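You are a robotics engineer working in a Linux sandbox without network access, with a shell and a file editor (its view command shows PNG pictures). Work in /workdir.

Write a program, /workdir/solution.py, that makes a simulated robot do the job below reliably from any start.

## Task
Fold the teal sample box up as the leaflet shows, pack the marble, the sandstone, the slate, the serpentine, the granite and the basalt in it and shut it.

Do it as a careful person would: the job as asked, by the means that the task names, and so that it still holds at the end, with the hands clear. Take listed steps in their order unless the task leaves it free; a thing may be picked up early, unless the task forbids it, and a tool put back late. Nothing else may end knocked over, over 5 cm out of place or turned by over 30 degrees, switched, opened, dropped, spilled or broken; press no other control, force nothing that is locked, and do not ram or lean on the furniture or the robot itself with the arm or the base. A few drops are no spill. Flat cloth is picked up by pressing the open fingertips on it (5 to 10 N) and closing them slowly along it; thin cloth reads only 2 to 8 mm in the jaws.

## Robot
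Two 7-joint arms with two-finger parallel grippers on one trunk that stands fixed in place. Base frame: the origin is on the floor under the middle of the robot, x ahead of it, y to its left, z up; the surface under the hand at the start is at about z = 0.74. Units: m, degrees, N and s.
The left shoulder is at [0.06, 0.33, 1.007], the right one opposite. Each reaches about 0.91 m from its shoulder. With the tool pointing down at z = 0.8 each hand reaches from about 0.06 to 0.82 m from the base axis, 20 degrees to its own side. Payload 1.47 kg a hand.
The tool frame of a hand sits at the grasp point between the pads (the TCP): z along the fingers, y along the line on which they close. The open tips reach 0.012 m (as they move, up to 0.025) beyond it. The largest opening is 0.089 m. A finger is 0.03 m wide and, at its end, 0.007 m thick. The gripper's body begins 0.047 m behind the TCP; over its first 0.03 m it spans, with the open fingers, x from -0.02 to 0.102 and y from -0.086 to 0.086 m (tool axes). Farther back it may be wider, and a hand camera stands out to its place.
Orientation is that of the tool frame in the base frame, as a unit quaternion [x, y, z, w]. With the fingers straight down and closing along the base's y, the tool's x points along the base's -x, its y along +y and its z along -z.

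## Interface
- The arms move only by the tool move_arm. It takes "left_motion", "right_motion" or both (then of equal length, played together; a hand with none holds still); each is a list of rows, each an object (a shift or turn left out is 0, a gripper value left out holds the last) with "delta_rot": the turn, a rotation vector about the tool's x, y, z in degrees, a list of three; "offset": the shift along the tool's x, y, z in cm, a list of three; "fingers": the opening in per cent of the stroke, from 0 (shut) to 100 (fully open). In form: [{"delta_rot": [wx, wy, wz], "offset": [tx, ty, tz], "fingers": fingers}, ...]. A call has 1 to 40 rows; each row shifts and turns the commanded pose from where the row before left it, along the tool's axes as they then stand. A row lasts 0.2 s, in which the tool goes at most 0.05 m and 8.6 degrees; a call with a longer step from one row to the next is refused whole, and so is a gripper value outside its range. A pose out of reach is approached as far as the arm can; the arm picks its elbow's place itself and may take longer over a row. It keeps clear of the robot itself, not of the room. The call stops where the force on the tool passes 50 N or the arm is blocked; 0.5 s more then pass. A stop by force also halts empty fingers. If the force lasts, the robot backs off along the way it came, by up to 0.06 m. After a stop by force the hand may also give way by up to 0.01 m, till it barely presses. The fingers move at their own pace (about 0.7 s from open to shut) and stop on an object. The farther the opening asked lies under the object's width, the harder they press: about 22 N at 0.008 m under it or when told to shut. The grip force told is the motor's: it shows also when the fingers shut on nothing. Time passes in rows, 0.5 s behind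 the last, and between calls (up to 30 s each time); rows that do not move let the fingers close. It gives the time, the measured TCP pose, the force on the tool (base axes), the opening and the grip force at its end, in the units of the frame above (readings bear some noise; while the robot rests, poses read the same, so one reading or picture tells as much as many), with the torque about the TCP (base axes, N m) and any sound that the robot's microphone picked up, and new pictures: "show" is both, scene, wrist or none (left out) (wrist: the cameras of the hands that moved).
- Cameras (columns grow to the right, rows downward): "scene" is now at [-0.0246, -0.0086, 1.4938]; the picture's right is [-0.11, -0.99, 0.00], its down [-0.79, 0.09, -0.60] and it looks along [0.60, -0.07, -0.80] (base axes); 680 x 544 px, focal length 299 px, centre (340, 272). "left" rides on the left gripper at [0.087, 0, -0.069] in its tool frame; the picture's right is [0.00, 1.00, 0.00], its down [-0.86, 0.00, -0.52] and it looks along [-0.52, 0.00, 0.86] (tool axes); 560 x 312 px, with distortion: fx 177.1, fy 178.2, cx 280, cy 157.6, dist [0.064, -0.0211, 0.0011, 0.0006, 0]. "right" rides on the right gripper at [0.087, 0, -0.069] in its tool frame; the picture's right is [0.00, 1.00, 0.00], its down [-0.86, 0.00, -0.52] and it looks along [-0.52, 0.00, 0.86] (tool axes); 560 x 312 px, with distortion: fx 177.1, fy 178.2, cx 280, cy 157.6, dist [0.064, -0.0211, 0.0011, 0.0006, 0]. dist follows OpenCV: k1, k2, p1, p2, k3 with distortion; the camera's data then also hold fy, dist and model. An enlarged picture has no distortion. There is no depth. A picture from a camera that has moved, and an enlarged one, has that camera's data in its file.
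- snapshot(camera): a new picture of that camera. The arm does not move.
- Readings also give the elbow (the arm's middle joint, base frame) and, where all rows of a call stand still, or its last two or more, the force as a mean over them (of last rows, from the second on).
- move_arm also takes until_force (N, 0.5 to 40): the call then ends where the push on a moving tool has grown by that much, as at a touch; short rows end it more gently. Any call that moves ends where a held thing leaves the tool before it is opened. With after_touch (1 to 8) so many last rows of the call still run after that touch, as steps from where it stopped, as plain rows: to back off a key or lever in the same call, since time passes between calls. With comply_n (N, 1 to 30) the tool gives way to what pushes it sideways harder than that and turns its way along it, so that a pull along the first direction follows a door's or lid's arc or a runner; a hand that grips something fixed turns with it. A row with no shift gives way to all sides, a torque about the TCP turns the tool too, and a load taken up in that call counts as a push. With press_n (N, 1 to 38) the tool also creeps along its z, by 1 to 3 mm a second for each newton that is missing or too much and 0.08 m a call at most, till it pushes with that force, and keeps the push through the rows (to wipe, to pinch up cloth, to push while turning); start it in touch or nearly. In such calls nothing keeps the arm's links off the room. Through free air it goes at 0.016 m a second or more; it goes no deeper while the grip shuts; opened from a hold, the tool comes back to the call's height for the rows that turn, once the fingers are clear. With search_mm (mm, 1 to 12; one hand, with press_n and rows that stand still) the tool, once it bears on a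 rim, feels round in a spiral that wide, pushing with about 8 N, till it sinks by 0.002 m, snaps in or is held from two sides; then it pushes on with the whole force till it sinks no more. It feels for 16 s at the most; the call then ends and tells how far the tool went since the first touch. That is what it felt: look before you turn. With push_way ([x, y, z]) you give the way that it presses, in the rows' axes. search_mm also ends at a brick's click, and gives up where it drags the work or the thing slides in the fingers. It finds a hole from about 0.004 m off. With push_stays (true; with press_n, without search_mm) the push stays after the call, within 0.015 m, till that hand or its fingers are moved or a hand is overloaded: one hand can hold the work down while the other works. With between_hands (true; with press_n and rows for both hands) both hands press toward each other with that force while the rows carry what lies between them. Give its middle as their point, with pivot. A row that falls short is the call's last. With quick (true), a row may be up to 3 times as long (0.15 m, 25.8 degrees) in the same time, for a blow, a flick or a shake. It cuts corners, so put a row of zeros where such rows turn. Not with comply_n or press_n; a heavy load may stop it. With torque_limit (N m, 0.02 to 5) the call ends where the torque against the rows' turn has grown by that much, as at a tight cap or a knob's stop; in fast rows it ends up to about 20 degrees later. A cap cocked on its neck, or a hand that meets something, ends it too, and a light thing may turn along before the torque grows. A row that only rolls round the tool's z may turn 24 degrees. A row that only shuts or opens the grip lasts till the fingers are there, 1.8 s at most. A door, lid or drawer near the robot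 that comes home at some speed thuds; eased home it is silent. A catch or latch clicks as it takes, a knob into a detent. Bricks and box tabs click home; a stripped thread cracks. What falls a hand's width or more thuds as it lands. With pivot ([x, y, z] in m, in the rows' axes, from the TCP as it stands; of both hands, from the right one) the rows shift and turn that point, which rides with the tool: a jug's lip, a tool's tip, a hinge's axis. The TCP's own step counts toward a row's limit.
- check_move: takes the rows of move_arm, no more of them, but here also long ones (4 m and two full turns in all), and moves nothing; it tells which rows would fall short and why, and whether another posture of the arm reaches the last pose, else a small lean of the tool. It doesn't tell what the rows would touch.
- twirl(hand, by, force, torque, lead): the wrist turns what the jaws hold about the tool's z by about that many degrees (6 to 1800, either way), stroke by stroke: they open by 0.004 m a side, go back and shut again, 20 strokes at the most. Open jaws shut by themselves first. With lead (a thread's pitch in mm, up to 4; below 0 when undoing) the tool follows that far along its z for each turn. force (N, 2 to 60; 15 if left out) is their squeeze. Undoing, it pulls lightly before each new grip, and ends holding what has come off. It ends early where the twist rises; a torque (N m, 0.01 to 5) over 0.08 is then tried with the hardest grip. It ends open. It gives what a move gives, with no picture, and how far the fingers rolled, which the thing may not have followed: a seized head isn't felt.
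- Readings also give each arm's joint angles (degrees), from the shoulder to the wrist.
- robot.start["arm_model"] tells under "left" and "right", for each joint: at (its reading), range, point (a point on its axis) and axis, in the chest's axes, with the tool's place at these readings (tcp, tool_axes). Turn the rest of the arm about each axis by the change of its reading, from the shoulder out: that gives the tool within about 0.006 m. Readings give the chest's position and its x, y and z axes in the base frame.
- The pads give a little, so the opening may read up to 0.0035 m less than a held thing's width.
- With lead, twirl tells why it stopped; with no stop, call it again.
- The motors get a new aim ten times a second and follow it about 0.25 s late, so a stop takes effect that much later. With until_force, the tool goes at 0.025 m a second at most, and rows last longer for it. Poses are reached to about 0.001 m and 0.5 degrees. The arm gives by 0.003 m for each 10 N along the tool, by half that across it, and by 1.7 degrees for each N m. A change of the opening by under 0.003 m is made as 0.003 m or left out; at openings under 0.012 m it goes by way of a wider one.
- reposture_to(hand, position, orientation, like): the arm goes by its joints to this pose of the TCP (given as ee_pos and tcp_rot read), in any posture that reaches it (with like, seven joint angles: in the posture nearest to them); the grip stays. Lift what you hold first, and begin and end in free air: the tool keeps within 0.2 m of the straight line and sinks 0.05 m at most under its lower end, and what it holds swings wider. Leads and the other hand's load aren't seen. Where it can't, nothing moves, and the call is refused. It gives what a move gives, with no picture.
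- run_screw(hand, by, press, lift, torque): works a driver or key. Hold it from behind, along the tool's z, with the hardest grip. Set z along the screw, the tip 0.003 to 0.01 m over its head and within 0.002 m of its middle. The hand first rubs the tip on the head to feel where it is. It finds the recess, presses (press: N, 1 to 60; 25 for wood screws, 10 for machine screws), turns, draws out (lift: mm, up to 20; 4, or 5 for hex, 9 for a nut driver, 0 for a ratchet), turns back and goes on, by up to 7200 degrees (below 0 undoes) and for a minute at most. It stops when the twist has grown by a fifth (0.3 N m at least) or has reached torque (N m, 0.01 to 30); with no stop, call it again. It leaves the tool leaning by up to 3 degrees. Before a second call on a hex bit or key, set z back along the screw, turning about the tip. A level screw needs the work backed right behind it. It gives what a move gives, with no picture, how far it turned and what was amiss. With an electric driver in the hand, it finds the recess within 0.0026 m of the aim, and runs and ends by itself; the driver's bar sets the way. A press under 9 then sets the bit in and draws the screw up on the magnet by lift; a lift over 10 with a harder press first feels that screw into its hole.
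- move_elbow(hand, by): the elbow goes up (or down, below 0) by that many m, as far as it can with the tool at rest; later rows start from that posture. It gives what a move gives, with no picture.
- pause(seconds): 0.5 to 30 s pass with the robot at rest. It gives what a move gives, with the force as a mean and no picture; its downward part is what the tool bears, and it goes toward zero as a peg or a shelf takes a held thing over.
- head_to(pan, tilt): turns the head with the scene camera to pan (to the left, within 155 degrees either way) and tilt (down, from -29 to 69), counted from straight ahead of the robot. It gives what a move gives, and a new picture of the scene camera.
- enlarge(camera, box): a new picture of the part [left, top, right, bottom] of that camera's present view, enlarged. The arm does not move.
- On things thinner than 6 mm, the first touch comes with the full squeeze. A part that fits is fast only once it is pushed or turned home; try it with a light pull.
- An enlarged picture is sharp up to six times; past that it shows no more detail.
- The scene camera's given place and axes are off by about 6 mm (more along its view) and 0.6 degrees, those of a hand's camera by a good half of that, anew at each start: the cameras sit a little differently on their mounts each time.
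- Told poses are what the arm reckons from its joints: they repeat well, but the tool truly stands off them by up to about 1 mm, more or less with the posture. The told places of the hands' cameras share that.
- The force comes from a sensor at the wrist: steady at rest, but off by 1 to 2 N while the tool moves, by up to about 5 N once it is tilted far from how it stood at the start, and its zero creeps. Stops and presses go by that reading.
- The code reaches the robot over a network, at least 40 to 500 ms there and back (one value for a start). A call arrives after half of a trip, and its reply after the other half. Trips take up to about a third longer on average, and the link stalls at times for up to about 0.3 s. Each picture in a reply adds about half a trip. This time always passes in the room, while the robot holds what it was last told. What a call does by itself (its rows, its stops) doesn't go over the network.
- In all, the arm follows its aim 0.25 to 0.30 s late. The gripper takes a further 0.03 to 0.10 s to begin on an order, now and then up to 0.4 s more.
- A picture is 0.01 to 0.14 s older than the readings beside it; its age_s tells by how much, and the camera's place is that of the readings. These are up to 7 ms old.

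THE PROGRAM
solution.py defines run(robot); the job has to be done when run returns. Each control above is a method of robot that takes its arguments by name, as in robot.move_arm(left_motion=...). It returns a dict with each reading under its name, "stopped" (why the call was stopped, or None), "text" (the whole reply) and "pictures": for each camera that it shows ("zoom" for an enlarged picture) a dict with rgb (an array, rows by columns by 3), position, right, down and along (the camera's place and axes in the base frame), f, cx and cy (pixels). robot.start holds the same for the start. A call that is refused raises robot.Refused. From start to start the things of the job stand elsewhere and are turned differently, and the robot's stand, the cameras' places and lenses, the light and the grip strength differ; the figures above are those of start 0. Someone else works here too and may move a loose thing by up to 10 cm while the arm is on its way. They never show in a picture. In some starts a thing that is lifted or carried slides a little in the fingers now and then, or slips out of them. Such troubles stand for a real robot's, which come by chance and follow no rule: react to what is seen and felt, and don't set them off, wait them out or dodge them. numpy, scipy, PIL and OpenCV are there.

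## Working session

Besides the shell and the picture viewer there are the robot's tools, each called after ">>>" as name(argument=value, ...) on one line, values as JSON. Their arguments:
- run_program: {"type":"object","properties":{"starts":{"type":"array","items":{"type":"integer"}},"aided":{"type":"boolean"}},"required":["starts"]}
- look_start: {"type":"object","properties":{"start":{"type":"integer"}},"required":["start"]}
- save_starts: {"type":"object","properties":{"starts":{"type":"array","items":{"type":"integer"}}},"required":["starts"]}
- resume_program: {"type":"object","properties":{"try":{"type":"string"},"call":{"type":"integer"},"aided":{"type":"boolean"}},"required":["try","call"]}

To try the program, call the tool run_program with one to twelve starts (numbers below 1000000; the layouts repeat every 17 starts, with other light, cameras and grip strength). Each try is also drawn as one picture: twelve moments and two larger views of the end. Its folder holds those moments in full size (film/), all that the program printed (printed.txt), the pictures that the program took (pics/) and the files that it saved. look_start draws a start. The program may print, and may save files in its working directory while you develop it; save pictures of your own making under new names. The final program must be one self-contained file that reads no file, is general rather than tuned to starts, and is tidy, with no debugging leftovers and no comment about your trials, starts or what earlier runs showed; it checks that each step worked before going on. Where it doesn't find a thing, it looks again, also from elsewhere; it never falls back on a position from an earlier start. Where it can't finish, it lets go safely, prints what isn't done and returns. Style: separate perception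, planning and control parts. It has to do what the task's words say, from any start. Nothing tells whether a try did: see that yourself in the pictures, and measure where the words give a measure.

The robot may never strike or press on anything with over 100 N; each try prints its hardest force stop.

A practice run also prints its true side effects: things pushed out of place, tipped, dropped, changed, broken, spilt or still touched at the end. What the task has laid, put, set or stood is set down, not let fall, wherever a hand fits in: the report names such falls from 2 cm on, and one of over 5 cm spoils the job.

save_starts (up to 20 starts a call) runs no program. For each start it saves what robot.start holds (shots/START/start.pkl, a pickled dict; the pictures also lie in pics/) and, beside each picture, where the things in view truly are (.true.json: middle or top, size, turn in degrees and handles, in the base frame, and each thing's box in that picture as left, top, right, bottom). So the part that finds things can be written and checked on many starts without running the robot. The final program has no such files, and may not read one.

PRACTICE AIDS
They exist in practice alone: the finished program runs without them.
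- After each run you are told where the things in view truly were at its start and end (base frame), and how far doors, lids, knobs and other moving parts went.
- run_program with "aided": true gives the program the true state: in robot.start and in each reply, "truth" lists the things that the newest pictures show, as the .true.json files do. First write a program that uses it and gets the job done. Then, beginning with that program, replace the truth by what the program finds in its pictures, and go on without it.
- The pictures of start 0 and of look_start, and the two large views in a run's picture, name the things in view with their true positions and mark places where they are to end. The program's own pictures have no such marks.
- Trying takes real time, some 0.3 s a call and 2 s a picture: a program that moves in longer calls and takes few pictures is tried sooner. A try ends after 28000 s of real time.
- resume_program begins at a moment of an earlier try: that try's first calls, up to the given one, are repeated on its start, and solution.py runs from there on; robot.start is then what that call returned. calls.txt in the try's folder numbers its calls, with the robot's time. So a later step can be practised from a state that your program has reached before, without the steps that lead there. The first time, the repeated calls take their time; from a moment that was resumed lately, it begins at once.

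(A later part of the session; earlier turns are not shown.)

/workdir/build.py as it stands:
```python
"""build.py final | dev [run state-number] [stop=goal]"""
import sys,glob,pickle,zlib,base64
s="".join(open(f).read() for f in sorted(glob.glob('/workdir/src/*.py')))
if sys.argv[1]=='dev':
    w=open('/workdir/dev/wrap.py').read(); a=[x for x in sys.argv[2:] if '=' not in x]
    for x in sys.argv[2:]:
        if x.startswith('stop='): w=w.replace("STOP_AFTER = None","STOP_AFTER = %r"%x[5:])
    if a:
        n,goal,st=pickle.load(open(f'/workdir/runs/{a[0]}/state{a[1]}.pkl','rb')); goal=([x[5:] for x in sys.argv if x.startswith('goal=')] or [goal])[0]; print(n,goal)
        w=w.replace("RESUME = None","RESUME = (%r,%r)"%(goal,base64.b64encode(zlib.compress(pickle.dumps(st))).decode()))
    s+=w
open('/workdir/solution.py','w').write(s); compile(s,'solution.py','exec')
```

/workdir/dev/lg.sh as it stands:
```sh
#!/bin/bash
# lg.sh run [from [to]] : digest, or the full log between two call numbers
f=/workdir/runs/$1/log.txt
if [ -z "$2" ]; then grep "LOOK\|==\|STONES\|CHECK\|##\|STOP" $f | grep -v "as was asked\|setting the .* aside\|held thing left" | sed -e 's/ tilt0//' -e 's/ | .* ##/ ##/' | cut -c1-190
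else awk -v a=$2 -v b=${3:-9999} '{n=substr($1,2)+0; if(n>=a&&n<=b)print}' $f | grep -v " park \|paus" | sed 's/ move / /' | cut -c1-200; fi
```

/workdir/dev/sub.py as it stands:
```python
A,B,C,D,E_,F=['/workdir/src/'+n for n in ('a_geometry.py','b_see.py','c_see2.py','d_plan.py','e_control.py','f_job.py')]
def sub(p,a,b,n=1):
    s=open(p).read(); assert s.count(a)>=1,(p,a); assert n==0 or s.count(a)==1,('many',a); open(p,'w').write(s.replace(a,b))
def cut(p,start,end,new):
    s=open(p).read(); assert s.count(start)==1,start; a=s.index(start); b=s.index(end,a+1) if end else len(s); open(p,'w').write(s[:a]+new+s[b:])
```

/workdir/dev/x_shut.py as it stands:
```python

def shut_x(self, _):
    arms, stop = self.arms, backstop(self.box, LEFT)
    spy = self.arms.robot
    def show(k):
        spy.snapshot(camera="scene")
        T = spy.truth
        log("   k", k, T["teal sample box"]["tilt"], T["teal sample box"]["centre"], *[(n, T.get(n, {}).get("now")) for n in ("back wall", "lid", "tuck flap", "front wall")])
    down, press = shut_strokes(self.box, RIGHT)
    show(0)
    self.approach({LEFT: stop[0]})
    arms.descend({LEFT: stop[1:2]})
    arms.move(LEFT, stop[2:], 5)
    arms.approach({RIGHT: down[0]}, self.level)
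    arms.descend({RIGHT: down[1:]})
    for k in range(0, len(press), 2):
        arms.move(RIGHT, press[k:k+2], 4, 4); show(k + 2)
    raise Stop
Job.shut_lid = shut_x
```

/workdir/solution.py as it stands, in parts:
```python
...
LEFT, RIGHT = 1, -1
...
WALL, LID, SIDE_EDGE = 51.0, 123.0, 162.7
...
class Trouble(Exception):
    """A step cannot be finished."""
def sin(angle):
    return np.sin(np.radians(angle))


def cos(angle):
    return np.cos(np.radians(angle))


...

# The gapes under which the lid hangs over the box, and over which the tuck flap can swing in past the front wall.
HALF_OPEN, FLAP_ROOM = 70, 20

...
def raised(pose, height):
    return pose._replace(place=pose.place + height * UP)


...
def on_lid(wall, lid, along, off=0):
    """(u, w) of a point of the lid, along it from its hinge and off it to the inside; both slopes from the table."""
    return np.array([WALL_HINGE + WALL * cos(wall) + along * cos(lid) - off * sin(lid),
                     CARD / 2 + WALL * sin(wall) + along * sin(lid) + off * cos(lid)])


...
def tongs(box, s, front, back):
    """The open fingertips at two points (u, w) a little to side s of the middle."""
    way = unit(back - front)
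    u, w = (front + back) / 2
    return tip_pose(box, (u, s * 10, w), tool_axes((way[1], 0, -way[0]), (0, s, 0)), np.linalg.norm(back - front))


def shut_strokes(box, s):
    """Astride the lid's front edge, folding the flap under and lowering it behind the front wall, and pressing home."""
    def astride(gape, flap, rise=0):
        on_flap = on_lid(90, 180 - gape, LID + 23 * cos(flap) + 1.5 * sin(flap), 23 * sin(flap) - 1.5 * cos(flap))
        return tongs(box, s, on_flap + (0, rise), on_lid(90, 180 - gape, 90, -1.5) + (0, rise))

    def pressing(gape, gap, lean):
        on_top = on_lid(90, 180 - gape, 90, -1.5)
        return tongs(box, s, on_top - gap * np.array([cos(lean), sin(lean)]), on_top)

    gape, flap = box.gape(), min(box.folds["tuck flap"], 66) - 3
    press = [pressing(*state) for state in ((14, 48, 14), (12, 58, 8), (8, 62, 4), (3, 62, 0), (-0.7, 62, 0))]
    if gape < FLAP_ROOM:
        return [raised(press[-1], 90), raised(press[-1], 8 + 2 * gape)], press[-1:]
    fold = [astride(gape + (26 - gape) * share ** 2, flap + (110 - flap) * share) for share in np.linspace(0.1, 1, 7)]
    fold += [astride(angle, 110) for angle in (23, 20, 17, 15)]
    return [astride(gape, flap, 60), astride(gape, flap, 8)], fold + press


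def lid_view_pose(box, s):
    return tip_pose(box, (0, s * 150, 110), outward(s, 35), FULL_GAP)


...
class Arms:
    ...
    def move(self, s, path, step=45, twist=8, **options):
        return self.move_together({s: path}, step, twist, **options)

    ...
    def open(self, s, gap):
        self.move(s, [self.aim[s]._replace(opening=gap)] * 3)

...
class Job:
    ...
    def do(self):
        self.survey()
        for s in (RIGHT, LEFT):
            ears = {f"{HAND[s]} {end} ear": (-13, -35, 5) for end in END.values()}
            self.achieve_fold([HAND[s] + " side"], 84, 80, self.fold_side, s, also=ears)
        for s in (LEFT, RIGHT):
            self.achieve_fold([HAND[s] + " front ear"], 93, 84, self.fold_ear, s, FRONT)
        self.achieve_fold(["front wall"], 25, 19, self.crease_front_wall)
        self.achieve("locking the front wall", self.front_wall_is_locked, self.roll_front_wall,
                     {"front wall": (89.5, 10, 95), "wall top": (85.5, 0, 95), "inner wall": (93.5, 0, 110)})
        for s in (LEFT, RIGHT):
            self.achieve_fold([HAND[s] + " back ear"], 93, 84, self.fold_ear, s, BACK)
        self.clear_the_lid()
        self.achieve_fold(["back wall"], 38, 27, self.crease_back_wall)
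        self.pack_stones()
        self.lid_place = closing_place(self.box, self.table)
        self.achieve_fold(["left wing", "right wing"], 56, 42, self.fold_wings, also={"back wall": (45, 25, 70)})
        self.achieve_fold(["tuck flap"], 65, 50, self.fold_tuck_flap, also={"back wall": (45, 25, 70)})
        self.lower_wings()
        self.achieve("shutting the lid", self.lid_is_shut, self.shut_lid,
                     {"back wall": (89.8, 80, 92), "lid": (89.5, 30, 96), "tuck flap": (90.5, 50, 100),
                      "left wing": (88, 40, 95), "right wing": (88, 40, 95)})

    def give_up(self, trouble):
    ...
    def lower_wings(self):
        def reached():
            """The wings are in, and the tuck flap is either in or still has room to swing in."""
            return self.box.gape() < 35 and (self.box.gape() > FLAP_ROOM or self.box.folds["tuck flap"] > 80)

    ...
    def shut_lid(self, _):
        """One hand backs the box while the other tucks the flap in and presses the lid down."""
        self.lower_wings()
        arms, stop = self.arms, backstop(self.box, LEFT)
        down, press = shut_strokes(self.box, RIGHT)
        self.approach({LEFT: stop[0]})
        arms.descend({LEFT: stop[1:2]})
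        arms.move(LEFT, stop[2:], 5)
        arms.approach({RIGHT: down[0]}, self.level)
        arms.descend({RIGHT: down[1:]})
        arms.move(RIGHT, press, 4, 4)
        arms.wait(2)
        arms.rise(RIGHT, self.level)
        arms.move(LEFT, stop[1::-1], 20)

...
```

```bash
cd /workdir; cat src/b_see.py
```

```text
# ======================================================================================================================
# Perception
# ======================================================================================================================

# The stones' colours, as logarithms of red, green and blue relative to the paper of their labels.
STONE_COLOURS = {"marble": (-0.13, -0.16, -0.2), "sandstone": (-0.21, -0.4, -0.78), "slate": (-1.3, -1.33, -1.33),
                 "serpentine": (-0.69, -0.51, -0.68), "granite": (-0.32, -0.63, -0.74), "basalt": (-0.76, -0.79, -0.78)}

Sighting = namedtuple("Sighting", "stone score colour paper")


def sample(image, pixels):
    """The image's values at these (column, row) places, in the places' shape."""
    flat = np.clip(pixels.reshape(-1, 2), -9, 9999).astype(np.float32)
    rows = np.resize(flat, (len(flat) // 1024 + 1, 1024, 2)) if len(flat) else np.zeros((1, 1, 2), np.float32)
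    values = cv2.remap(image, rows, None, cv2.INTER_LINEAR, borderMode=cv2.BORDER_REPLICATE)
    return values.reshape(-1, *image.shape[2:])[:len(flat)].reshape(pixels.shape[:-1] + image.shape[2:])


class View:
    """A picture with its camera. The mount is how far the camera sits off its told place: a shift and a turn."""

    def __init__(self, picture, camera, mount):
        self.camera = camera
        self.rgb = np.asarray(picture["rgb"], np.float32)
        self.size = np.array(self.rgb.shape[1::-1])
        self.told_place = np.array(picture["position"]) * 1000
        told = np.column_stack([picture["right"], picture["down"], picture["along"]])
        self.told_axes = Rotation.from_matrix(told).as_matrix()
        self.focal = np.array([picture["f"], picture.get("fy", picture["f"])])
        self.centre = np.array([picture["cx"], picture["cy"]]) - 0.5
        self.dist = np.array(picture.get("dist", np.zeros(5)), float)
        self.set_mount(mount)
        red, green, blue = cv2.split(cv2.GaussianBlur(self.rgb, (0, 0), 0.7))
        self.tealness = green - 0.9 * red
        self.teal = np.clip((np.minimum(green, 1.1 * blue) - red) / (green + 15) * 5 - 0.6, 0, 1)

    def set_mount(self, mount):
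        self.place = self.told_place + self.told_axes @ mount[:3]
        self.axes = self.told_axes @ turn(mount[3:], 1)

    def project(self, points):
        local = (points - self.place) @ self.axes
        x, y = np.moveaxis(local[..., :2] / np.maximum(local[..., 2:], 1), -1, 0)
        if self.dist.any():
            k1, k2, p1, p2, k3 = self.dist
            r2 = np.minimum(x * x + y * y, 3.5)
            gain = 1 + r2 * (k1 + r2 * (k2 + r2 * k3))
            x, y = (x * gain + 2 * p1 * x * y + p2 * (r2 + 2 * x * x),
                    y * gain + 2 * p2 * x * y + p1 * (r2 + 2 * y * y))
        return np.stack([x, y], -1) * self.focal + self.centre

    def rays(self, pixels):
        flat = (pixels - self.centre) / self.focal
        if self.dist.any():
            flat = cv2.undistortPoints(flat.reshape(-1, 1, 2), np.eye(3), self.dist).reshape(-1, 2)
        return np.column_stack([flat, np.ones(len(flat))]) @ self.axes.T

    def shows(self, pixels, margin=4):
        return np.all((pixels > margin) & (pixels < self.size - 1 - margin), axis=-1)


class CardModel:
    """Tells what a camera sees of a box: which panel a ray meets, and where teal faces end."""

    SCALE, CORNER = 4, np.array([-190.0, -175.0])

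    def __init__(self):
        self.chart = np.full((490 * self.SCALE, 350 * self.SCALE), -1, np.int8)
        points, along, outward, owner = [], [], [], []
        for index, panel in enumerate(PANELS.values()):
            outline = panel.outline
            cells = ((outline - self.CORNER) * self.SCALE - 0.5)[:, ::-1]
            cv2.fillPoly(self.chart, [np.round(cells * 16).astype(np.int32)], index, shift=4)
            sense = np.sign(cv2.contourArea(outline.astype(np.float32), True))
            for first, second in zip(outline, np.roll(outline, -1, axis=0)):
                length = np.linalg.norm(second - first)
                way = (second - first) / length
                for run in np.linspace(2, length - 2, int(length / 5)):
                    points.append(first + run * way)
                    along.append([*way, 0])
                    outward.append([sense * way[1], -sense * way[0], 0])
                    owner.append(index)
        self.points, self.along, self.outward, self.owner = map(np.array, (points, along, outward, owner))
        self.cut = self.panel_at(self.points + self.outward[:, :2]) < 0

    def panel_at(self, flat):
        cells = np.clip((flat - self.CORNER) * self.SCALE, 0, np.array(self.chart.shape) - 1).astype(int)
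        return self.chart[cells[..., 0], cells[..., 1]]

    def cast(self, placements, eye, rays):
        """For each ray, the panel that it meets first (-1 for none), whether on a face, and how far out."""
        axes, shifts = placements
        eyes = np.einsum("pij,pi->pj", axes, eye - shifts)[:, None]
        ways = rays @ axes
        rise = np.where(np.abs(ways[..., 2]) < 1e-6, 1e-6, ways[..., 2])
        near, far = np.sort([-eyes[..., 2] / rise, (CARD - eyes[..., 2]) / rise], axis=0)
        own = np.arange(len(axes))[:, None]
        face, through = (self.panel_at(eyes[..., :2] + depth[..., None] * ways[..., :2]) == own
                         for depth in (near, far))
        depths = np.where(face, near, np.where(through, (near + far) / 2, np.inf))
        first, each = depths.argmin(0), np.arange(len(rays))
        return np.where(np.isfinite(depths[first, each]), first, -1), face[first, each], depths[first, each]

    def place(self, placements, chosen, heights):
        axes, shifts = (part[self.owner[chosen]] for part in placements)
        return np.einsum("nij,nj->ni", axes, np.column_stack([self.points[chosen], heights])) + shifts

    def outline(self, box, view, panels=None):
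        """The visible points where a teal face ends: which, on what face, their pixels and their outward normals."""
        placements = box.placements()
        chosen = np.arange(len(self.points))
        if panels is not None:
            chosen = chosen[np.isin(self.owner, [list(PANELS).index(name) for name in panels])]
        axes, shifts = (part[self.owner[chosen]] for part in placements)
        heights = np.where(np.einsum("ni,ni->n", axes[..., 2], view.place - shifts) > 0, CARD, 0)
        points = self.place(placements, chosen, heights)
        pixels = view.project(points)
        along, outward = (view.project(points + np.einsum("nij,nj->ni", axes, way[chosen])) - pixels
                          for way in (self.along, self.outward))
        normals = unit(along[:, ::-1] * (1, -1) + 1e-9)
        normals *= np.where(np.sum(normals * outward, 1) > 0, 1, -1)[:, None]
        inner, inner_face, _ = self.cast(placements, view.place, view.rays(pixels - 2.5 * normals))
        outer, outer_face, _ = self.cast(placements, view.place, view.rays(pixels + 1.8 * normals))
        ends = (outer < 0) | (self.cut[chosen] & ~outer_face & (outer == self.owner[chosen]))
        seen = view.shows(pixels) & (inner == self.owner[chosen]) & inner_face & ends
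        return chosen[seen], heights[seen], pixels[seen], normals[seen]


MODEL = CardModel()


def find_edges(view, pixels, normals, reach):
    """Where teal ends along each normal, in pixels from the given place, and how clear that edge is (0 to 1)."""
    steps = np.arange(-reach - 1.5, reach + 1.75, 0.5)
    profile = sample(view.tealness, pixels[:, None] + steps[:, None] * normals[:, None])
    drop = (profile[:, :-4] - profile[:, 4:]) / (np.maximum(profile[:, :-4], 0) + 30)
    steep = profile[:, :-4] - profile[:, 4:]
    best = (steep[:, 1:-1] * (1 - 0.4 * np.abs(steps[3:-3]) / reach)).argmax(1) + 1
    before, peak, after = (steep[np.arange(len(best)), best + k] for k in (-1, 0, 1))
    fine = np.clip((before - after) / np.minimum(2 * (before - 2 * peak + after), -1e-6), -1, 1)
    offsets = steps[2:-2][best] + 0.5 * fine
    behind = sample(view.teal, pixels + (offsets[:, None] - 2.5) * normals)
    return offsets, np.clip(drop[np.arange(len(best)), best] * 5 - 0.4, 0, 1) * np.minimum(2 * behind, 1)


def adjust(make, start, spread, views, reaches):
    """Moves the numbers from which make builds a box (and sets the views' mounts) till its outline fits the views."""
    values, spread = np.array(start, float), np.asarray(spread, float)
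    for reach in reaches:
        box = make(values)
        matches = []
        for view in views:
            chosen, heights, pixels, normals = MODEL.outline(box, view)
            offsets, clear = find_edges(view, pixels, normals, reach)
            matches.append((view, chosen, heights, pixels + offsets[:, None] * normals, normals, clear))

        def misses(trial):
            placements = make(trial).placements()
            return np.concatenate([np.sum((view.project(MODEL.place(placements, chosen, heights)) - found) * normals, 1)
                                   for view, chosen, heights, found, normals, _ in matches])

        miss = misses(values)
        slopes = np.column_stack([(misses(values + step) - miss) * 100 for step in np.diag(spread / 100)])
        clear, change = np.concatenate([match[-1] for match in matches]), np.zeros(len(values))
        for width in (reach, reach / 2, reach / 3):
            weights = clear / (1 + ((miss + slopes @ change) / width) ** 2) ** 2
            change = -np.linalg.solve(slopes.T * weights @ slopes + np.eye(len(values)),
                                      slopes.T @ (weights * miss) + (values - start) / spread)
        values += change * spread
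    return make(values), values


def support(box, view, panels=None):
    """For each visible point of the box's outline, how well the view bears it out (0 to 1)."""
    _, _, pixels, normals = MODEL.outline(box, view, panels)
    offsets, clear = find_edges(view, pixels, normals, 3)
    return clear * np.exp(-(offsets / 2) ** 2)


def search_box(box, view, shifts, turns):
    """The place and turn, out of those given, at which the box covers the view's teal best."""
    _, _, pixels, normals = MODEL.outline(box, view)
    placements, every = box.placements(), max(1, len(pixels) // 120)
    pixels, normals = pixels[::every], normals[::every]
    depths = MODEL.cast(placements, view.place, view.rays(pixels - 2.5 * normals))[2]
    margin = 9 * view.focal[0] / depths[:, None]
    rays = view.rays(np.vstack([pixels - margin * normals, pixels + margin * normals]))
    signs = np.where(MODEL.cast(placements, view.place, rays)[0] < 0, -1.0, 1.0)
    probes = box.local(view.place + rays * np.tile(depths, 2)[:, None])
    soft = cv2.GaussianBlur(view.teal, (0, 0), float(np.median(margin)) / 3)
    origins = box.origin + np.array([(x, y, 0) for x in shifts for y in shifts])
    scores = np.array([sample(soft, view.project(origins[:, None] + probes @ turn(UP, box.yaw + yaw).T)) @ signs
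                       for yaw in turns])
    best_turn, best_origin = np.unravel_index(scores.argmax(), scores.shape)
    return box.but(origins[best_origin], box.yaw + turns[best_turn])


def calibrate(box, views, height_doubt):
    """Finds the flat blank and the cameras' mounts together, from views of it out of different poses."""
    cameras = sorted({view.camera for view in views})
    mount_spread = np.array([4, 4, 8, 0.4, 0.4, 0.4])
    pose_spread = np.repeat([0.5, 0.07], 3)

    def make(values):
        mounts, slips = np.split(values[4:].reshape(-1, 6), [len(cameras)])
        for view, slip in zip(views, slips):
            view.set_mount(mounts[cameras.index(view.camera)] + slip)
        return box.but(values[:3], values[3])

    spread = np.concatenate([[30, 30, height_doubt, 5]]
                            + [mount_spread * (1 if name == "scene" else 0.6) for name in cameras]
                            + [pose_spread * (0.01 if view.camera == "scene" else 1) for view in views])
    start = np.r_[box.origin, box.yaw, np.zeros(len(spread) - 4)]
    box, values = adjust(make, start, spread, views, (12, 8, 5, 3, 2, 2))
    return box, dict(zip(cameras, values[4:].reshape(-1, 6)))
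```

```bash
cd /workdir; sed -n '1,/^class TableMap/p' src/c_see2.py | head -110
```

```text
def hanging_on(name):
    """The panel and all that hang on it."""
    family = [name]
    for other, panel in PANELS.items():
        if panel.parent in family:
            family.append(other)
    return family


def search_fold(box, view, name, low, high):
    """The fold of one panel, within the range, that explains the view best."""
    family = hanging_on(name)
    radius = max(np.max((PANELS[other].outline - PANELS[name].hinge) @ PANELS[name].outward) for other in family)
    trials = [box.but(folds={name: fold}) for fold in np.arange(low, high + 1, min(3, np.degrees(4 / radius)))]
    hull = view.project(np.vstack([trial.corners(family) for trial in trials]))
    first, last = np.maximum(hull.min(0), 0), np.minimum(hull.max(0), view.size - 1)
    pitch = max(4, np.sqrt(abs(np.prod(last - first)) / 1500))
    pixels = np.mgrid[first[0]:last[0]:pitch, first[1]:last[1]:pitch].reshape(2, -1).T
    rays, teal = view.rays(pixels), sample(view.teal, pixels) - 0.5

    def score(trial):
        covered = MODEL.cast(trial.placements(), view.place, rays)[0] >= 0
        surprise = abs(trial.folds[name] - box.folds[name]) / 8
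        return teal[covered].sum() * pitch ** 2 / 40 + np.sum(support(trial, view) - 0.3) - surprise

    return max(trials, key=score)


def fit_box(box, view, moved):
    """The box as the view shows it, given how it last stood and the ranges of the folds that may have changed."""
    fits = []
    for shift, twist, step in ((0, 0, 1), (30, 10, 5), (160, 48, 10)):
        found = search_box(box, view, np.arange(-shift, shift + 1, step), np.arange(-twist, twist + 0.1, 0.4 * step))
        found = refine_box(found, [view], [], (10, 6, 3))
        for name in PANELS:
            if name in moved:
                found = search_fold(found, view, name, *moved[name])
        fits.append(refine_box(found, [view], list(PANELS)[1:], (8, 5, 3, 2)))
        if np.mean(support(fits[-1], view)) > 0.7:
            break
    return max(fits, key=lambda fit: evidence(fit, view))


def evidence(box, view):
    """By how many points of its outline the view speaks more for the box than against it."""
    return np.sum(support(box, view) - 0.5)


def refine_box(box, views, names, reaches, doubt=2):
    """Fits the box's place and these folds to the views."""
    def make(values):
        return box.but([*values[:2], box.origin[2]], values[2], dict(zip(names, values[3:])))

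    start = [*box.origin[:2], box.yaw, *(box.folds[name] for name in names)]
    return adjust(make, start, [10, 10, 3] + [doubt] * len(names), views, reaches)[0]


def silhouette(box, view):
    """The mask of the view's pixels that the box covers."""
    mask = np.zeros(view.teal.shape, np.uint8)
    for name in PANELS:
        cv2.fillConvexPoly(mask, cv2.convexHull(view.project(box.corners([name])).astype(np.int32)), 1)
    return mask


def stray_teal(box, before, now):
    """The area in mm² of teal that a view shows where neither the box nor the earlier, like view had any."""
    known = silhouette(box, now) | (before.teal > 0.3)
    stray = (now.teal > 0.7) & (cv2.dilate(known, np.ones((9, 9), np.uint8)) == 0)
    stray = cv2.erode(stray.astype(np.uint8), np.ones((2, 2), np.uint8))
    return stray.sum() * (np.linalg.norm(box.origin - now.place) / now.focal[0]) ** 2


class TableMap:
```

```bash
cd /workdir; cat > /tmp/ed.py <<'EOF'
exec(open('/workdir/dev/sub.py').read())
sub(D,'''# The gapes under which the lid hangs over the box, and over which the tuck flap can swing in past the front wall.
HALF_OPEN, FLAP_ROOM = 70, 20''','''# The lid's gapes: under the first it hangs over the box, over the second the tuck flap can swing in past the front
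# wall, and under the third that flap can only be inside.
HALF_OPEN, FLAP_ROOM, FLAP_INSIDE = 70, 20, 7''')
cut(D,'def shut_strokes(','def lid_view_pose','''def shut_strokes(box, s):
    """Astride the lid's front edge, folding the flap under and lowering it behind the front wall, and pressing home."""
    def astride(gape, flap, rise=0):
        on_flap = on_lid(90, 180 - gape, LID + 25 * cos(flap) + 1.5 * sin(flap), 25 * sin(flap) - 1.5 * cos(flap))
        return tongs(box, s, on_flap + (0, rise), on_lid(90, 180 - gape, 90, -1.5) + (0, rise))

    def pressing(gape, gap, lean):
        on_top = on_lid(90, 180 - gape, 90, -1.5)
        return tongs(box, s, on_top - gap * np.array([cos(lean), sin(lean)]), on_top)

    gape = box.gape()
    press = [pressing(*state) for state in ((14, 48, 14), (12, 58, 8), (8, 62, 4), (3, 62, 0), (-0.7, 62, 0))]
    if gape < FLAP_INSIDE:
        return [raised(press[-1], 90), raised(press[-1], 8 + 2 * gape)], press[-1:]
    fold = [astride(gape + (26 - gape) * share ** 2, 40 + 88 * share) for share in np.linspace(0.1, 1, 10)]
    fold += [astride(angle, 128) for angle in (23, 20, 17, 15)]
    return [astride(gape, 40, 60), astride(gape, 40, 8)], fold + press


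''')
sub(F,'''            return self.box.gape() < 35 and (self.box.gape() > FLAP_ROOM or self.box.folds["tuck flap"] > 80)''','''            return self.box.gape() < FLAP_INSIDE or FLAP_ROOM < self.box.gape() < 35''')
sub(F,'''        arms.move(RIGHT, press, 4, 4)
''','''        if arms.move(RIGHT, press, 4, 4, until_force=8):
            raise Trouble("the lid has met something")
''')
sub(F,'''                      "left wing": (88, 40, 95), "right wing": (88, 40, 95)})
''','''                      "left wing": (88, 40, 95), "right wing": (88, 40, 95)}, 5)
''')
EOF
python3 /tmp/ed.py; python3 dev/lint.py; python3 build.py dev 077_start1043 437 "goal=shutting the lid"; cat dev/x_shut.py >> solution.py
```

```text
1954 lines
437 shutting the lid
```

>>> resume_program(try="077_start1043", call=437, aided=true)

```text
start 1043: the program ran to its end; ended at 1012 s after 36 calls; force stops 0; side effects: samplebox lid is still touched; picture: runs/079_start1043/film.png
truly, at the start (base frame, m): teal sample box middle [0.499, 0.056, 0.741], turned -112.0 degrees; marble middle [0.685, 0.369, 0.75], turned 49.0 degrees; teal sample box inside top [0.5, 0.055, 0.743], turned -112.0 degrees; sandstone middle [0.627, -0.195, 0.75], turned 146.0 degrees; slate middle [0.535, -0.19, 0.75], turned 77.0 degrees; serpentine middle [0.713, 0.273, 0.75], turned 23.0 degrees; granite middle [0.58, 0.314, 0.75], turned 89.0 degrees; basalt middle [0.378, -0.168, 0.75], turned 85.0 degrees; teal sample box right back ear middle [0.533, -0.105, 0.741], turned to 0.0 degrees (shut 90.0, open 0.0); teal sample box right side middle [0.448, -0.072, 0.741], turned to 0.0 degrees (shut 90.0, open 0.0); teal sample box right lid wing middle [0.622, -0.128, 0.741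], turned to 0.0 degrees (shut 90.0, open 0.0); teal sample box right front ear middle [0.362, -0.038, 0.741], turned to -0.0 degrees (shut 90.0, open 0.0); teal sample box back wall middle [0.584, 0.022, 0.741], turned to -0.0 degrees (shut 90.0, open 0.0); teal sample box lid middle [0.665, -0.01, 0.741], turned to -0.0 degrees (shut 90.0, open 0.0); teal sample box lid flap middle [0.742, -0.041, 0.741], turned to 0.0 degrees (shut 90.0, open 0.0); teal sample box front wall middle [0.413, 0.09, 0.741], turned to -0.0 degrees (shut 90.0, open 0.0)
truly, at the end (base frame, m): teal sample box middle [0.47, -0.029, 0.741], turned -90.0 degrees; teal sample box wall top middle [0.406, -0.029, 0.793], turned to 86.7 degrees (shut 90.0, open 0.0); teal sample box back wall middle [0.536, -0.028, 0.767], turned to 90.3 degrees (shut 90.0, open 0.0); teal sample box lid flap middle [0.413, -0.029, 0.773], turned to 91.3 degrees (shut 90.0, open 0.0); teal sample box inner wall middle [0.41, -0.029, 0.768], turned to 92.5 degrees (shut 90.0, open 0.0); teal sample box front wall middle [0.403, -0.029, 0.767], turned to 89.4 degrees (shut 90.0, open 0.0); teal sample box left back ear middle [0.532, 0.055, 0.767], turned to 91.1 degrees (shut 90.0, open 0.0); teal sample box lid middle [0.475, -0.029, 0.793], turned to 88.9 degrees (shut 90.0, open 0.0); teal sample box right front ear middle [0.407, -0.111, 0.767], turned to 89.6 degrees (shut 90.0, open 0.0); teal sample box right back ear middle [0.533, -0.112, 0.767], turned to 91.3 degrees (shut 90.0, open 0.0); teal sample box left lid wing middle [0.471, 0.079, 0.775], turned to 87.9 degrees (shut 90.0, open 0.0); teal sample box right lid wing middle [0.472, -0.136, 0.775], turned to 87.8 degrees (shut 90.0, open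 0.0); teal sample box left side middle [0.469, 0.083, 0.767], turned to 89.6 degrees (shut 90.0, open 0.0); teal sample box right side middle [0.47, -0.14, 0.767], turned to 89.1 degrees (shut 90.0, open 0.0)
truly, parts that move: teal sample box right back ear turns from 90 (shut) to 0 (open) degrees: 0 at the start, 0 to 91.4 on the way, 91.3 at the end; teal sample box right side turns from 90 (shut) to 0 (open) degrees: 0 at the start, 0 to 89.1 on the way, 89.1 at the end; teal sample box right lid wing turns from 90 (shut) to 0 (open) degrees: 0 at the start, 0 to 87.8 on the way, 87.8 at the end; teal sample box right front ear turns from 90 (shut) to 0 (open) degrees: -0 at the start, -0 to 89.6 on the way, 89.6 at the end; teal sample box back wall turns from 90 (shut) to 0 (open) degrees: -0 at the start, -0 to 90.5 on the way, 90.3 at the end; teal sample box lid turns from 90 (shut) to 0 (open) degrees: -0 at the start, -0 to 88.9 on the way, 88.9 at the end; teal sample box lid flap turns from 90 (shut) to 0 (open) degrees: 0 at the start, 0 to 115.4 on the way, 91.3 at the end; teal sample box front wall turns from 90 (shut) to 0 (open) degrees: -0 at the start, -0 to 89.4 on the way, 89.4 at the end
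stopped [36] LOOK (469.0,-29.2,740.0,-0.2) sup0.32 err[-1.  -0.2] -0.2 tilt0 fw=90 wt=84/87 iw=93 bw=92/90 lid=66/89 tf=59/91 ls=89 lfe=93 lbe=93/91 lw=85/88 rs=89 rfe=92 rbe=93 rw=91/88
```

```bash
cd /workdir; cut -c1-220 runs/079_start1043/log.txt | tail -24; python3 build.py dev 077_start1043 482 "goal=shutting the lid"
```

```text
[13] move shut_x | l26 [104.6  10.7  25. ] F[ 0.7 -0.4  1.2] g0.0
[14] move shut_x | l4 [85.3 11.1 24.7] F[1.3 0.  0.7] g0.0
[15] move approach | r13 [-43.8  -9.5 149.9] F[0.5 0.4 0.7] g56.0
[16] move shut_x | r11 [-44.1 -10.5  98.2] F[0.3 0.6 0.9] g56.0
[17] move shut_x | r4 [-42.4 -10.2  87.1] F[0.5 0.3 0.8] g52.8
   k 2 0 [0.47, -0.029, 0.741] ('back wall', 90.3) ('lid', 66.8) ('tuck flap', 58.6) ('front wall', 89.4)
[19] move shut_x | r2 [-39.8 -10.3  85.4] F[-0.3  0.9  1.3] g48.1
   k 4 0 [0.47, -0.029, 0.741] ('back wall', 89.9) ('lid', 66.9) ('tuck flap', 70.0) ('front wall', 89.4)
[21] move shut_x | r2 [-36.7  -9.8  84.6] F[-1.6  0.1  1.6] g41.2
   k 6 0 [0.47, -0.029, 0.741] ('back wall', 89.2) ('lid', 67.6) ('tuck flap', 84.4) ('front wall', 89.4)
[23] move shut_x | r2 [-33.3  -9.9  85.3] F[-3.2  0.3  2.1] g36.9
   k 8 0 [0.47, -0.029, 0.741] ('back wall', 88.7) ('lid', 67.3) ('tuck flap', 97.3) ('front wall', 89.4)
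[25] move shut_x | r2 [-28.9 -10.   87.5] F[-3.  -0.2  1.9] g30.4
   k 10 0 [0.47, -0.029, 0.741] ('back wall', 88.1) ('lid', 66.1) ('tuck flap', 112.9) ('front wall', 89.4)
[27] move shut_x | r4 [-30.6  -9.1  80.3] F[-2.8  0.2  3.4] g29.6
   k 12 0 [0.47, -0.029, 0.741] ('back wall', 88.0) ('lid', 70.3) ('tuck flap', 115.3) ('front wall', 89.4)
[29] move shut_x | r4 [-32.8  -8.7  71.7] F[-4.2 -0.6  2.9] g30.0
   k 14 0 [0.47, -0.028, 0.741] ('back wall', 88.1) ('lid', 74.9) ('tuck flap', 115.3) ('front wall', 89.4)
[31] move shut_x | r8 [-48.5  -9.8  70. ] F[ 2.  -0.5  4.4] g58.7
   k 16 0 [0.47, -0.029, 0.741] ('back wall', 90.5) ('lid', 75.7) ('tuck flap', 98.8) ('front wall', 89.4)
[33] move shut_x | r4 [-53.9  -9.5  60. ] F[ 0.6 -0.5  3.8] g61.9
   k 18 0 [0.47, -0.029, 0.741] ('back wall', 90.3) ('lid', 85.2) ('tuck flap', 94.2) ('front wall', 89.4)
[35] move shut_x | r2 [-54.1  -9.6  54.5] F[1.4 0.3 4.2] g61.9
   k 20 0 [0.47, -0.029, 0.741] ('back wall', 90.2) ('lid', 88.8) ('tuck flap', 91.3) ('front wall', 89.4)
482 shutting the lid
```

>>> resume_program(try="077_start1043", call=482, aided=true)

```text
start 1043: the program ran to its end; ended at 1271 s after 69 calls; force stops 0; side effects: none; picture: runs/080_start1043/film.png
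truly, at the start (base frame, m): teal sample box middle [0.499, 0.056, 0.741], turned -112.0 degrees; marble middle [0.685, 0.369, 0.75], turned 49.0 degrees; teal sample box inside top [0.5, 0.055, 0.743], turned -112.0 degrees; sandstone middle [0.627, -0.195, 0.75], turned 146.0 degrees; slate middle [0.535, -0.19, 0.75], turned 77.0 degrees; serpentine middle [0.713, 0.273, 0.75], turned 23.0 degrees; granite middle [0.58, 0.314, 0.75], turned 89.0 degrees; basalt middle [0.378, -0.168, 0.75], turned 85.0 degrees; teal sample box right back ear middle [0.533, -0.105, 0.741], turned to 0.0 degrees (shut 90.0, open 0.0); teal sample box right side middle [0.448, -0.072, 0.741], turned to 0.0 degrees (shut 90.0, open 0.0); teal sample box right lid wing middle [0.622, -0.128, 0.741], turned to 0.0 degrees (shut 90.0, open 0.0); teal sample box right front ear middle [0.362, -0.038, 0.741], turned to -0.0 degrees (shut 90.0, open 0.0); teal sample box back wall middle [0.584, 0.022, 0.741], turned to -0.0 degrees (shut 90.0, open 0.0); teal sample box lid middle [0.665, -0.01, 0.741], turned to -0.0 degrees (shut 90.0, open 0.0); teal sample box lid flap middle [0.742, -0.041, 0.741], turned to 0.0 degrees (shut 90.0, open 0.0); teal sample box front wall middle [0.413, 0.09, 0.741], turned to -0.0 degrees (shut 90.0, open 0.0)
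truly, at the end (base frame, m): teal sample box middle [0.446, -0.027, 0.741], turned -89.0 degrees; teal sample box inside top [0.447, -0.027, 0.743], turned -89.0 degrees; teal sample box right side middle [0.447, -0.139, 0.767], turned to 89.2 degrees (shut 90.0, open 0.0); teal sample box right lid wing middle [0.45, -0.135, 0.774], turned to 87.8 degrees (shut 90.0, open 0.0)
truly, parts that move: teal sample box right back ear turns from 90 (shut) to 0 (open) degrees: 0 at the start, 0 to 91.4 on the way, 91.4 at the end; teal sample box right side turns from 90 (shut) to 0 (open) degrees: 0 at the start, 0 to 89.2 on the way, 89.2 at the end; teal sample box right lid wing turns from 90 (shut) to 0 (open) degrees: 0 at the start, 0 to 87.8 on the way, 87.8 at the end; teal sample box right front ear turns from 90 (shut) to 0 (open) degrees: -0 at the start, -0 to -0 on the way, -0 at the end; teal sample box back wall turns from 90 (shut) to 0 (open) degrees: -0 at the start, -0 to 90.6 on the way, 88 at the end; teal sample box lid turns from 90 (shut) to 0 (open) degrees: -0 at the start, -0 to 91.2 on the way, 91.2 at the end; teal sample box lid flap turns from 90 (shut) to 0 (open) degrees: 0 at the start, 0 to 98.6 on the way, 88.5 at the end; teal sample box front wall turns from 90 (shut) to 0 (open) degrees: -0 at the start, -0 to 90.5 on the way, 89.4 at the end
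DONE [69] LOOK (445.5,-27.0,740.0,0.6) sup0.41 err[-0.5  0. ] -0.4 tilt0 fw=89 wt=84 iw=93 bw=89 lid=91 tf=89 ls=92 lfe=93 lbe=93 lw=88 rs=90 rfe=92 rbe=93 rw=88
```

```bash
cd /workdir; dev/lg.sh 080_start1043 0
```

```text
[5] approach | r15 [   0.1 -149.6  110.2] F[0.6 0.2 0.6] g88.7
[6] CHECK lid back wall=91.5>90.1/88.3 lid=81.4>81.1/83.3 tuck flap=89.0>89.0/46.7 [-3.3  1.2  0. ]
[9] LOOK (446.5,-27.2,740.0,0.4) sup0.33 err[-0.5 -0.2] 0.4 tilt0 fw=89 wt=84 iw=93 bw=90 lid=81 tf=89 ls=90 lfe=93 lbe=93 lw=85 rs=90 rfe=92 rbe=93 rw=88
[9] == shutting the lid (7s)
[9] == lowering the wings into the box (7s)
[10] approach | l11 [  6.5 112.5 137.5] F[ 0.9 -0.3  0.5] g63.3 | r11 [   6.5 -112.2  137.4] F[1.2 0.4 0.7] g63.3
[12] guide_wings | l11 [  6.6 112.5  87.1] F[ 1.6 -0.4  0.7] g63.3 | r11 [   6.7 -112.3   87.3] F[1.3 0.6 0.9] g63.3
[13] guide_wings | l3 [ -3.  108.6  74.3] F[ 0.7 -0.4  0.6] g51.1 | r3 [  -3.2 -108.8   73.7] F[0.6 0.3 0.9] g51.1
[14] guide_wings | l29 [ -8.6 105.6  70.8] F[0.6 2.9 2. ] g40.1 | r29 [  -9.6 -105.8   70.7] F[ 1.4 -2.3 -0.2] g40.5
[16] guide_wings | l18 [ 37.3 112.4 125.9] F[ 1.  -0.6  0. ] g69.9 | r18 [  36.5 -112.2  126.9] F[1.7 0.5 0.8] g70.5
[24] approach | r13 [   0.2 -149.9  110.3] F[1.3 0.7 0.7] g88.7
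[25] CHECK lid back wall=87.7>88.8/87.0 lid=77.9>76.7/79.2 tuck flap=89.0>89.0/46.8 [-0.8  0.5  0. ]
[28] LOOK (446.2,-26.9,740.0,0.4) sup0.49 err[0.2 0.1] 0.4 tilt0 fw=89 wt=84 iw=93 bw=89 lid=77 tf=89 ls=92 lfe=93 lbe=93 lw=85 rs=90 rfe=92 rbe=93 rw=88
[29] approach | l11 [  6.2 111.8 137.5] F[ 0.9 -0.5  0.6] g63.3 | r11 [   6.1 -112.4  137.6] F[1.4 0.4 0.5] g63.3
[31] guide_wings | l11 [  6.3 112.3  87.3] F[ 0.8 -0.4  0.2] g63.3 | r11 [   6.7 -111.8   87.5] F[1.2 0.6 1.1] g63.3
[32] guide_wings | l3 [ -4.1 108.3  73.8] F[ 1.  -0.5  0.5] g51.1 | r3 [  -3.6 -108.6   74.1] F[1.1 0.2 1.1] g51.1
[33] guide_wings | l29 [ -9.4 106.1  70.2] F[1.3 2.7 0.7] g39.5 | r29 [  -9.2 -106.3   70.3] F[ 1.8 -3.2  0.8] g40.5
[35] guide_wings | l18 [ 36.7 111.8 127. ] F[ 0.3 -0.5  0.2] g69.9 | r18 [  37.  -112.2  125.9] F[1.2 0.7 0.2] g69.5
[43] approach | r13 [   0.6 -149.7  110.1] F[1.8 0.8 0.9] g88.7
[44] CHECK lid back wall=86.9>88.6/86.1 lid=73.1>71.3/74.7 tuck flap=89.0>89.0/46.8 [-0.8 -0.1  0. ]
[47] LOOK (446.0,-27.2,740.0,0.2) sup0.50 err[ 0.  -0.2] 0.2 tilt0 fw=89 wt=84 iw=93 bw=89 lid=71 tf=89 ls=92 lfe=93 lbe=93 lw=94/88 rs=89 rfe=92 rbe=93 rw=90/87
[48] approach | l13 [104.8  19.9 149.2] F[ 1.2 -0.6  1. ] g0.0
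[50] shut_lid | l26 [105.6  11.1  25.6] F[ 0.7 -0.9  1.2] g0.0
[51] shut_lid | l4 [86.7 10.8 25.5] F[3.2 0.2 1.5] g0.0
[52] approach | r13 [-45.9 -10.1 145.9] F[1.6 0.7 1. ] g55.3
[53] shut_lid | r11 [-46.   -9.9  94.1] F[1.5 0.5 1. ] g55.3
[54] shut_lid | r34 [-54.7  -9.3  54.7] F[1.5 0.3 3.7] g62.9
[56] rise | r2 [-54.1 -10.4 142.7] F[1.5 0.4 0.5] g62.3
[57] shut_lid | l8 [105.4  21.1 150.1] F[ 0.8 -0.5  1. ] g0.0
[65] approach | r13 [   0.2 -150.3  109.9] F[1.4 0.5 1.1] g88.7
[66] CHECK lid back wall=88.3>89.5/88.0 lid=92.4>90.5/91.2 tuck flap=89.0>89.0/88.5 [-0.9  0.1  0. ]
[69] LOOK (445.5,-27.0,740.0,0.6) sup0.41 err[-0.5  0. ] -0.4 tilt0 fw=89 wt=84 iw=93 bw=89 lid=91 tf=89 ls=92 lfe=93 lbe=93 lw=88 rs=90 rfe=92 rbe=93 rw=88
```

```bash
cd /workdir; ls -la v/ | head -40; ls runs/001*/pics | head -20
```

```text
total 13968
drwxr-xr-x  2 agent agent    4096 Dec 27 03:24 .
drwxr-xr-x 13 agent agent    4096 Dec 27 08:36 ..
-rw-r--r--  1 agent agent 1280938 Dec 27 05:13 a.png
-rw-r--r--  1 agent agent 1513735 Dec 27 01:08 grip.png
-rw-r--r--  1 agent agent 3025661 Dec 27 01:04 leaf.png
-rw-r--r--  1 agent agent 2023381 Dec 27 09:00 m.png
-rw-r--r--  1 agent agent 2914250 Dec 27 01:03 m0.png
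-rw-r--r--  1 agent agent 2573872 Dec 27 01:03 m1.png
-rw-r--r--  1 agent agent  951390 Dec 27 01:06 rect.pngls: cannot access 'runs/001*/pics': No such file or directory
```

View /workdir/v/leaf.png

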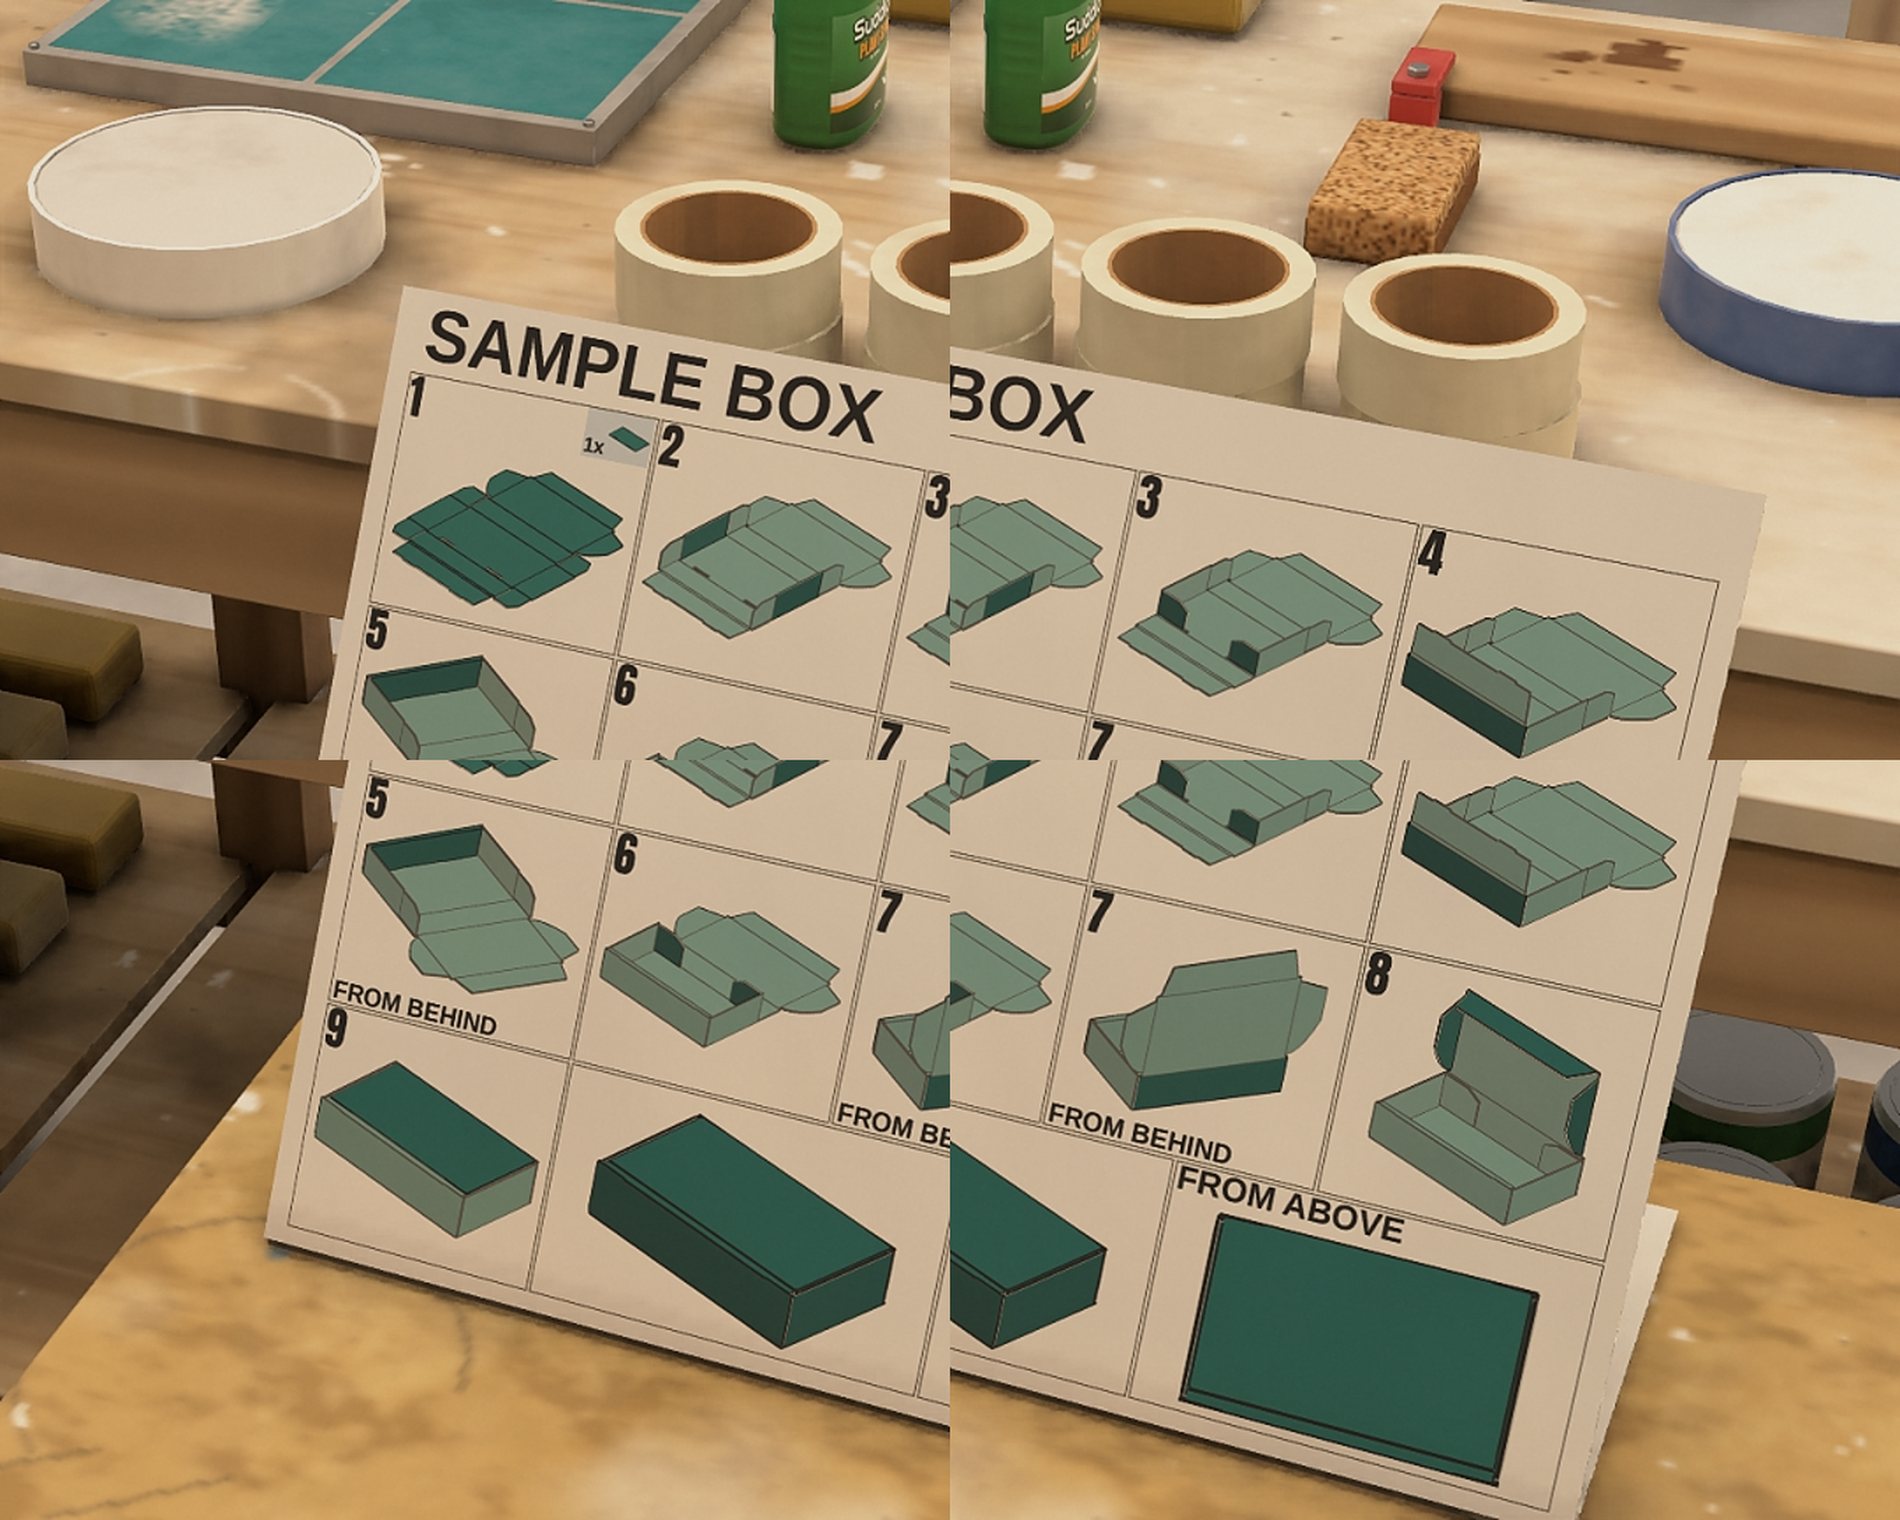

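```bash
cd /workdir; python3 build.py dev
```

```text
(no output)
```

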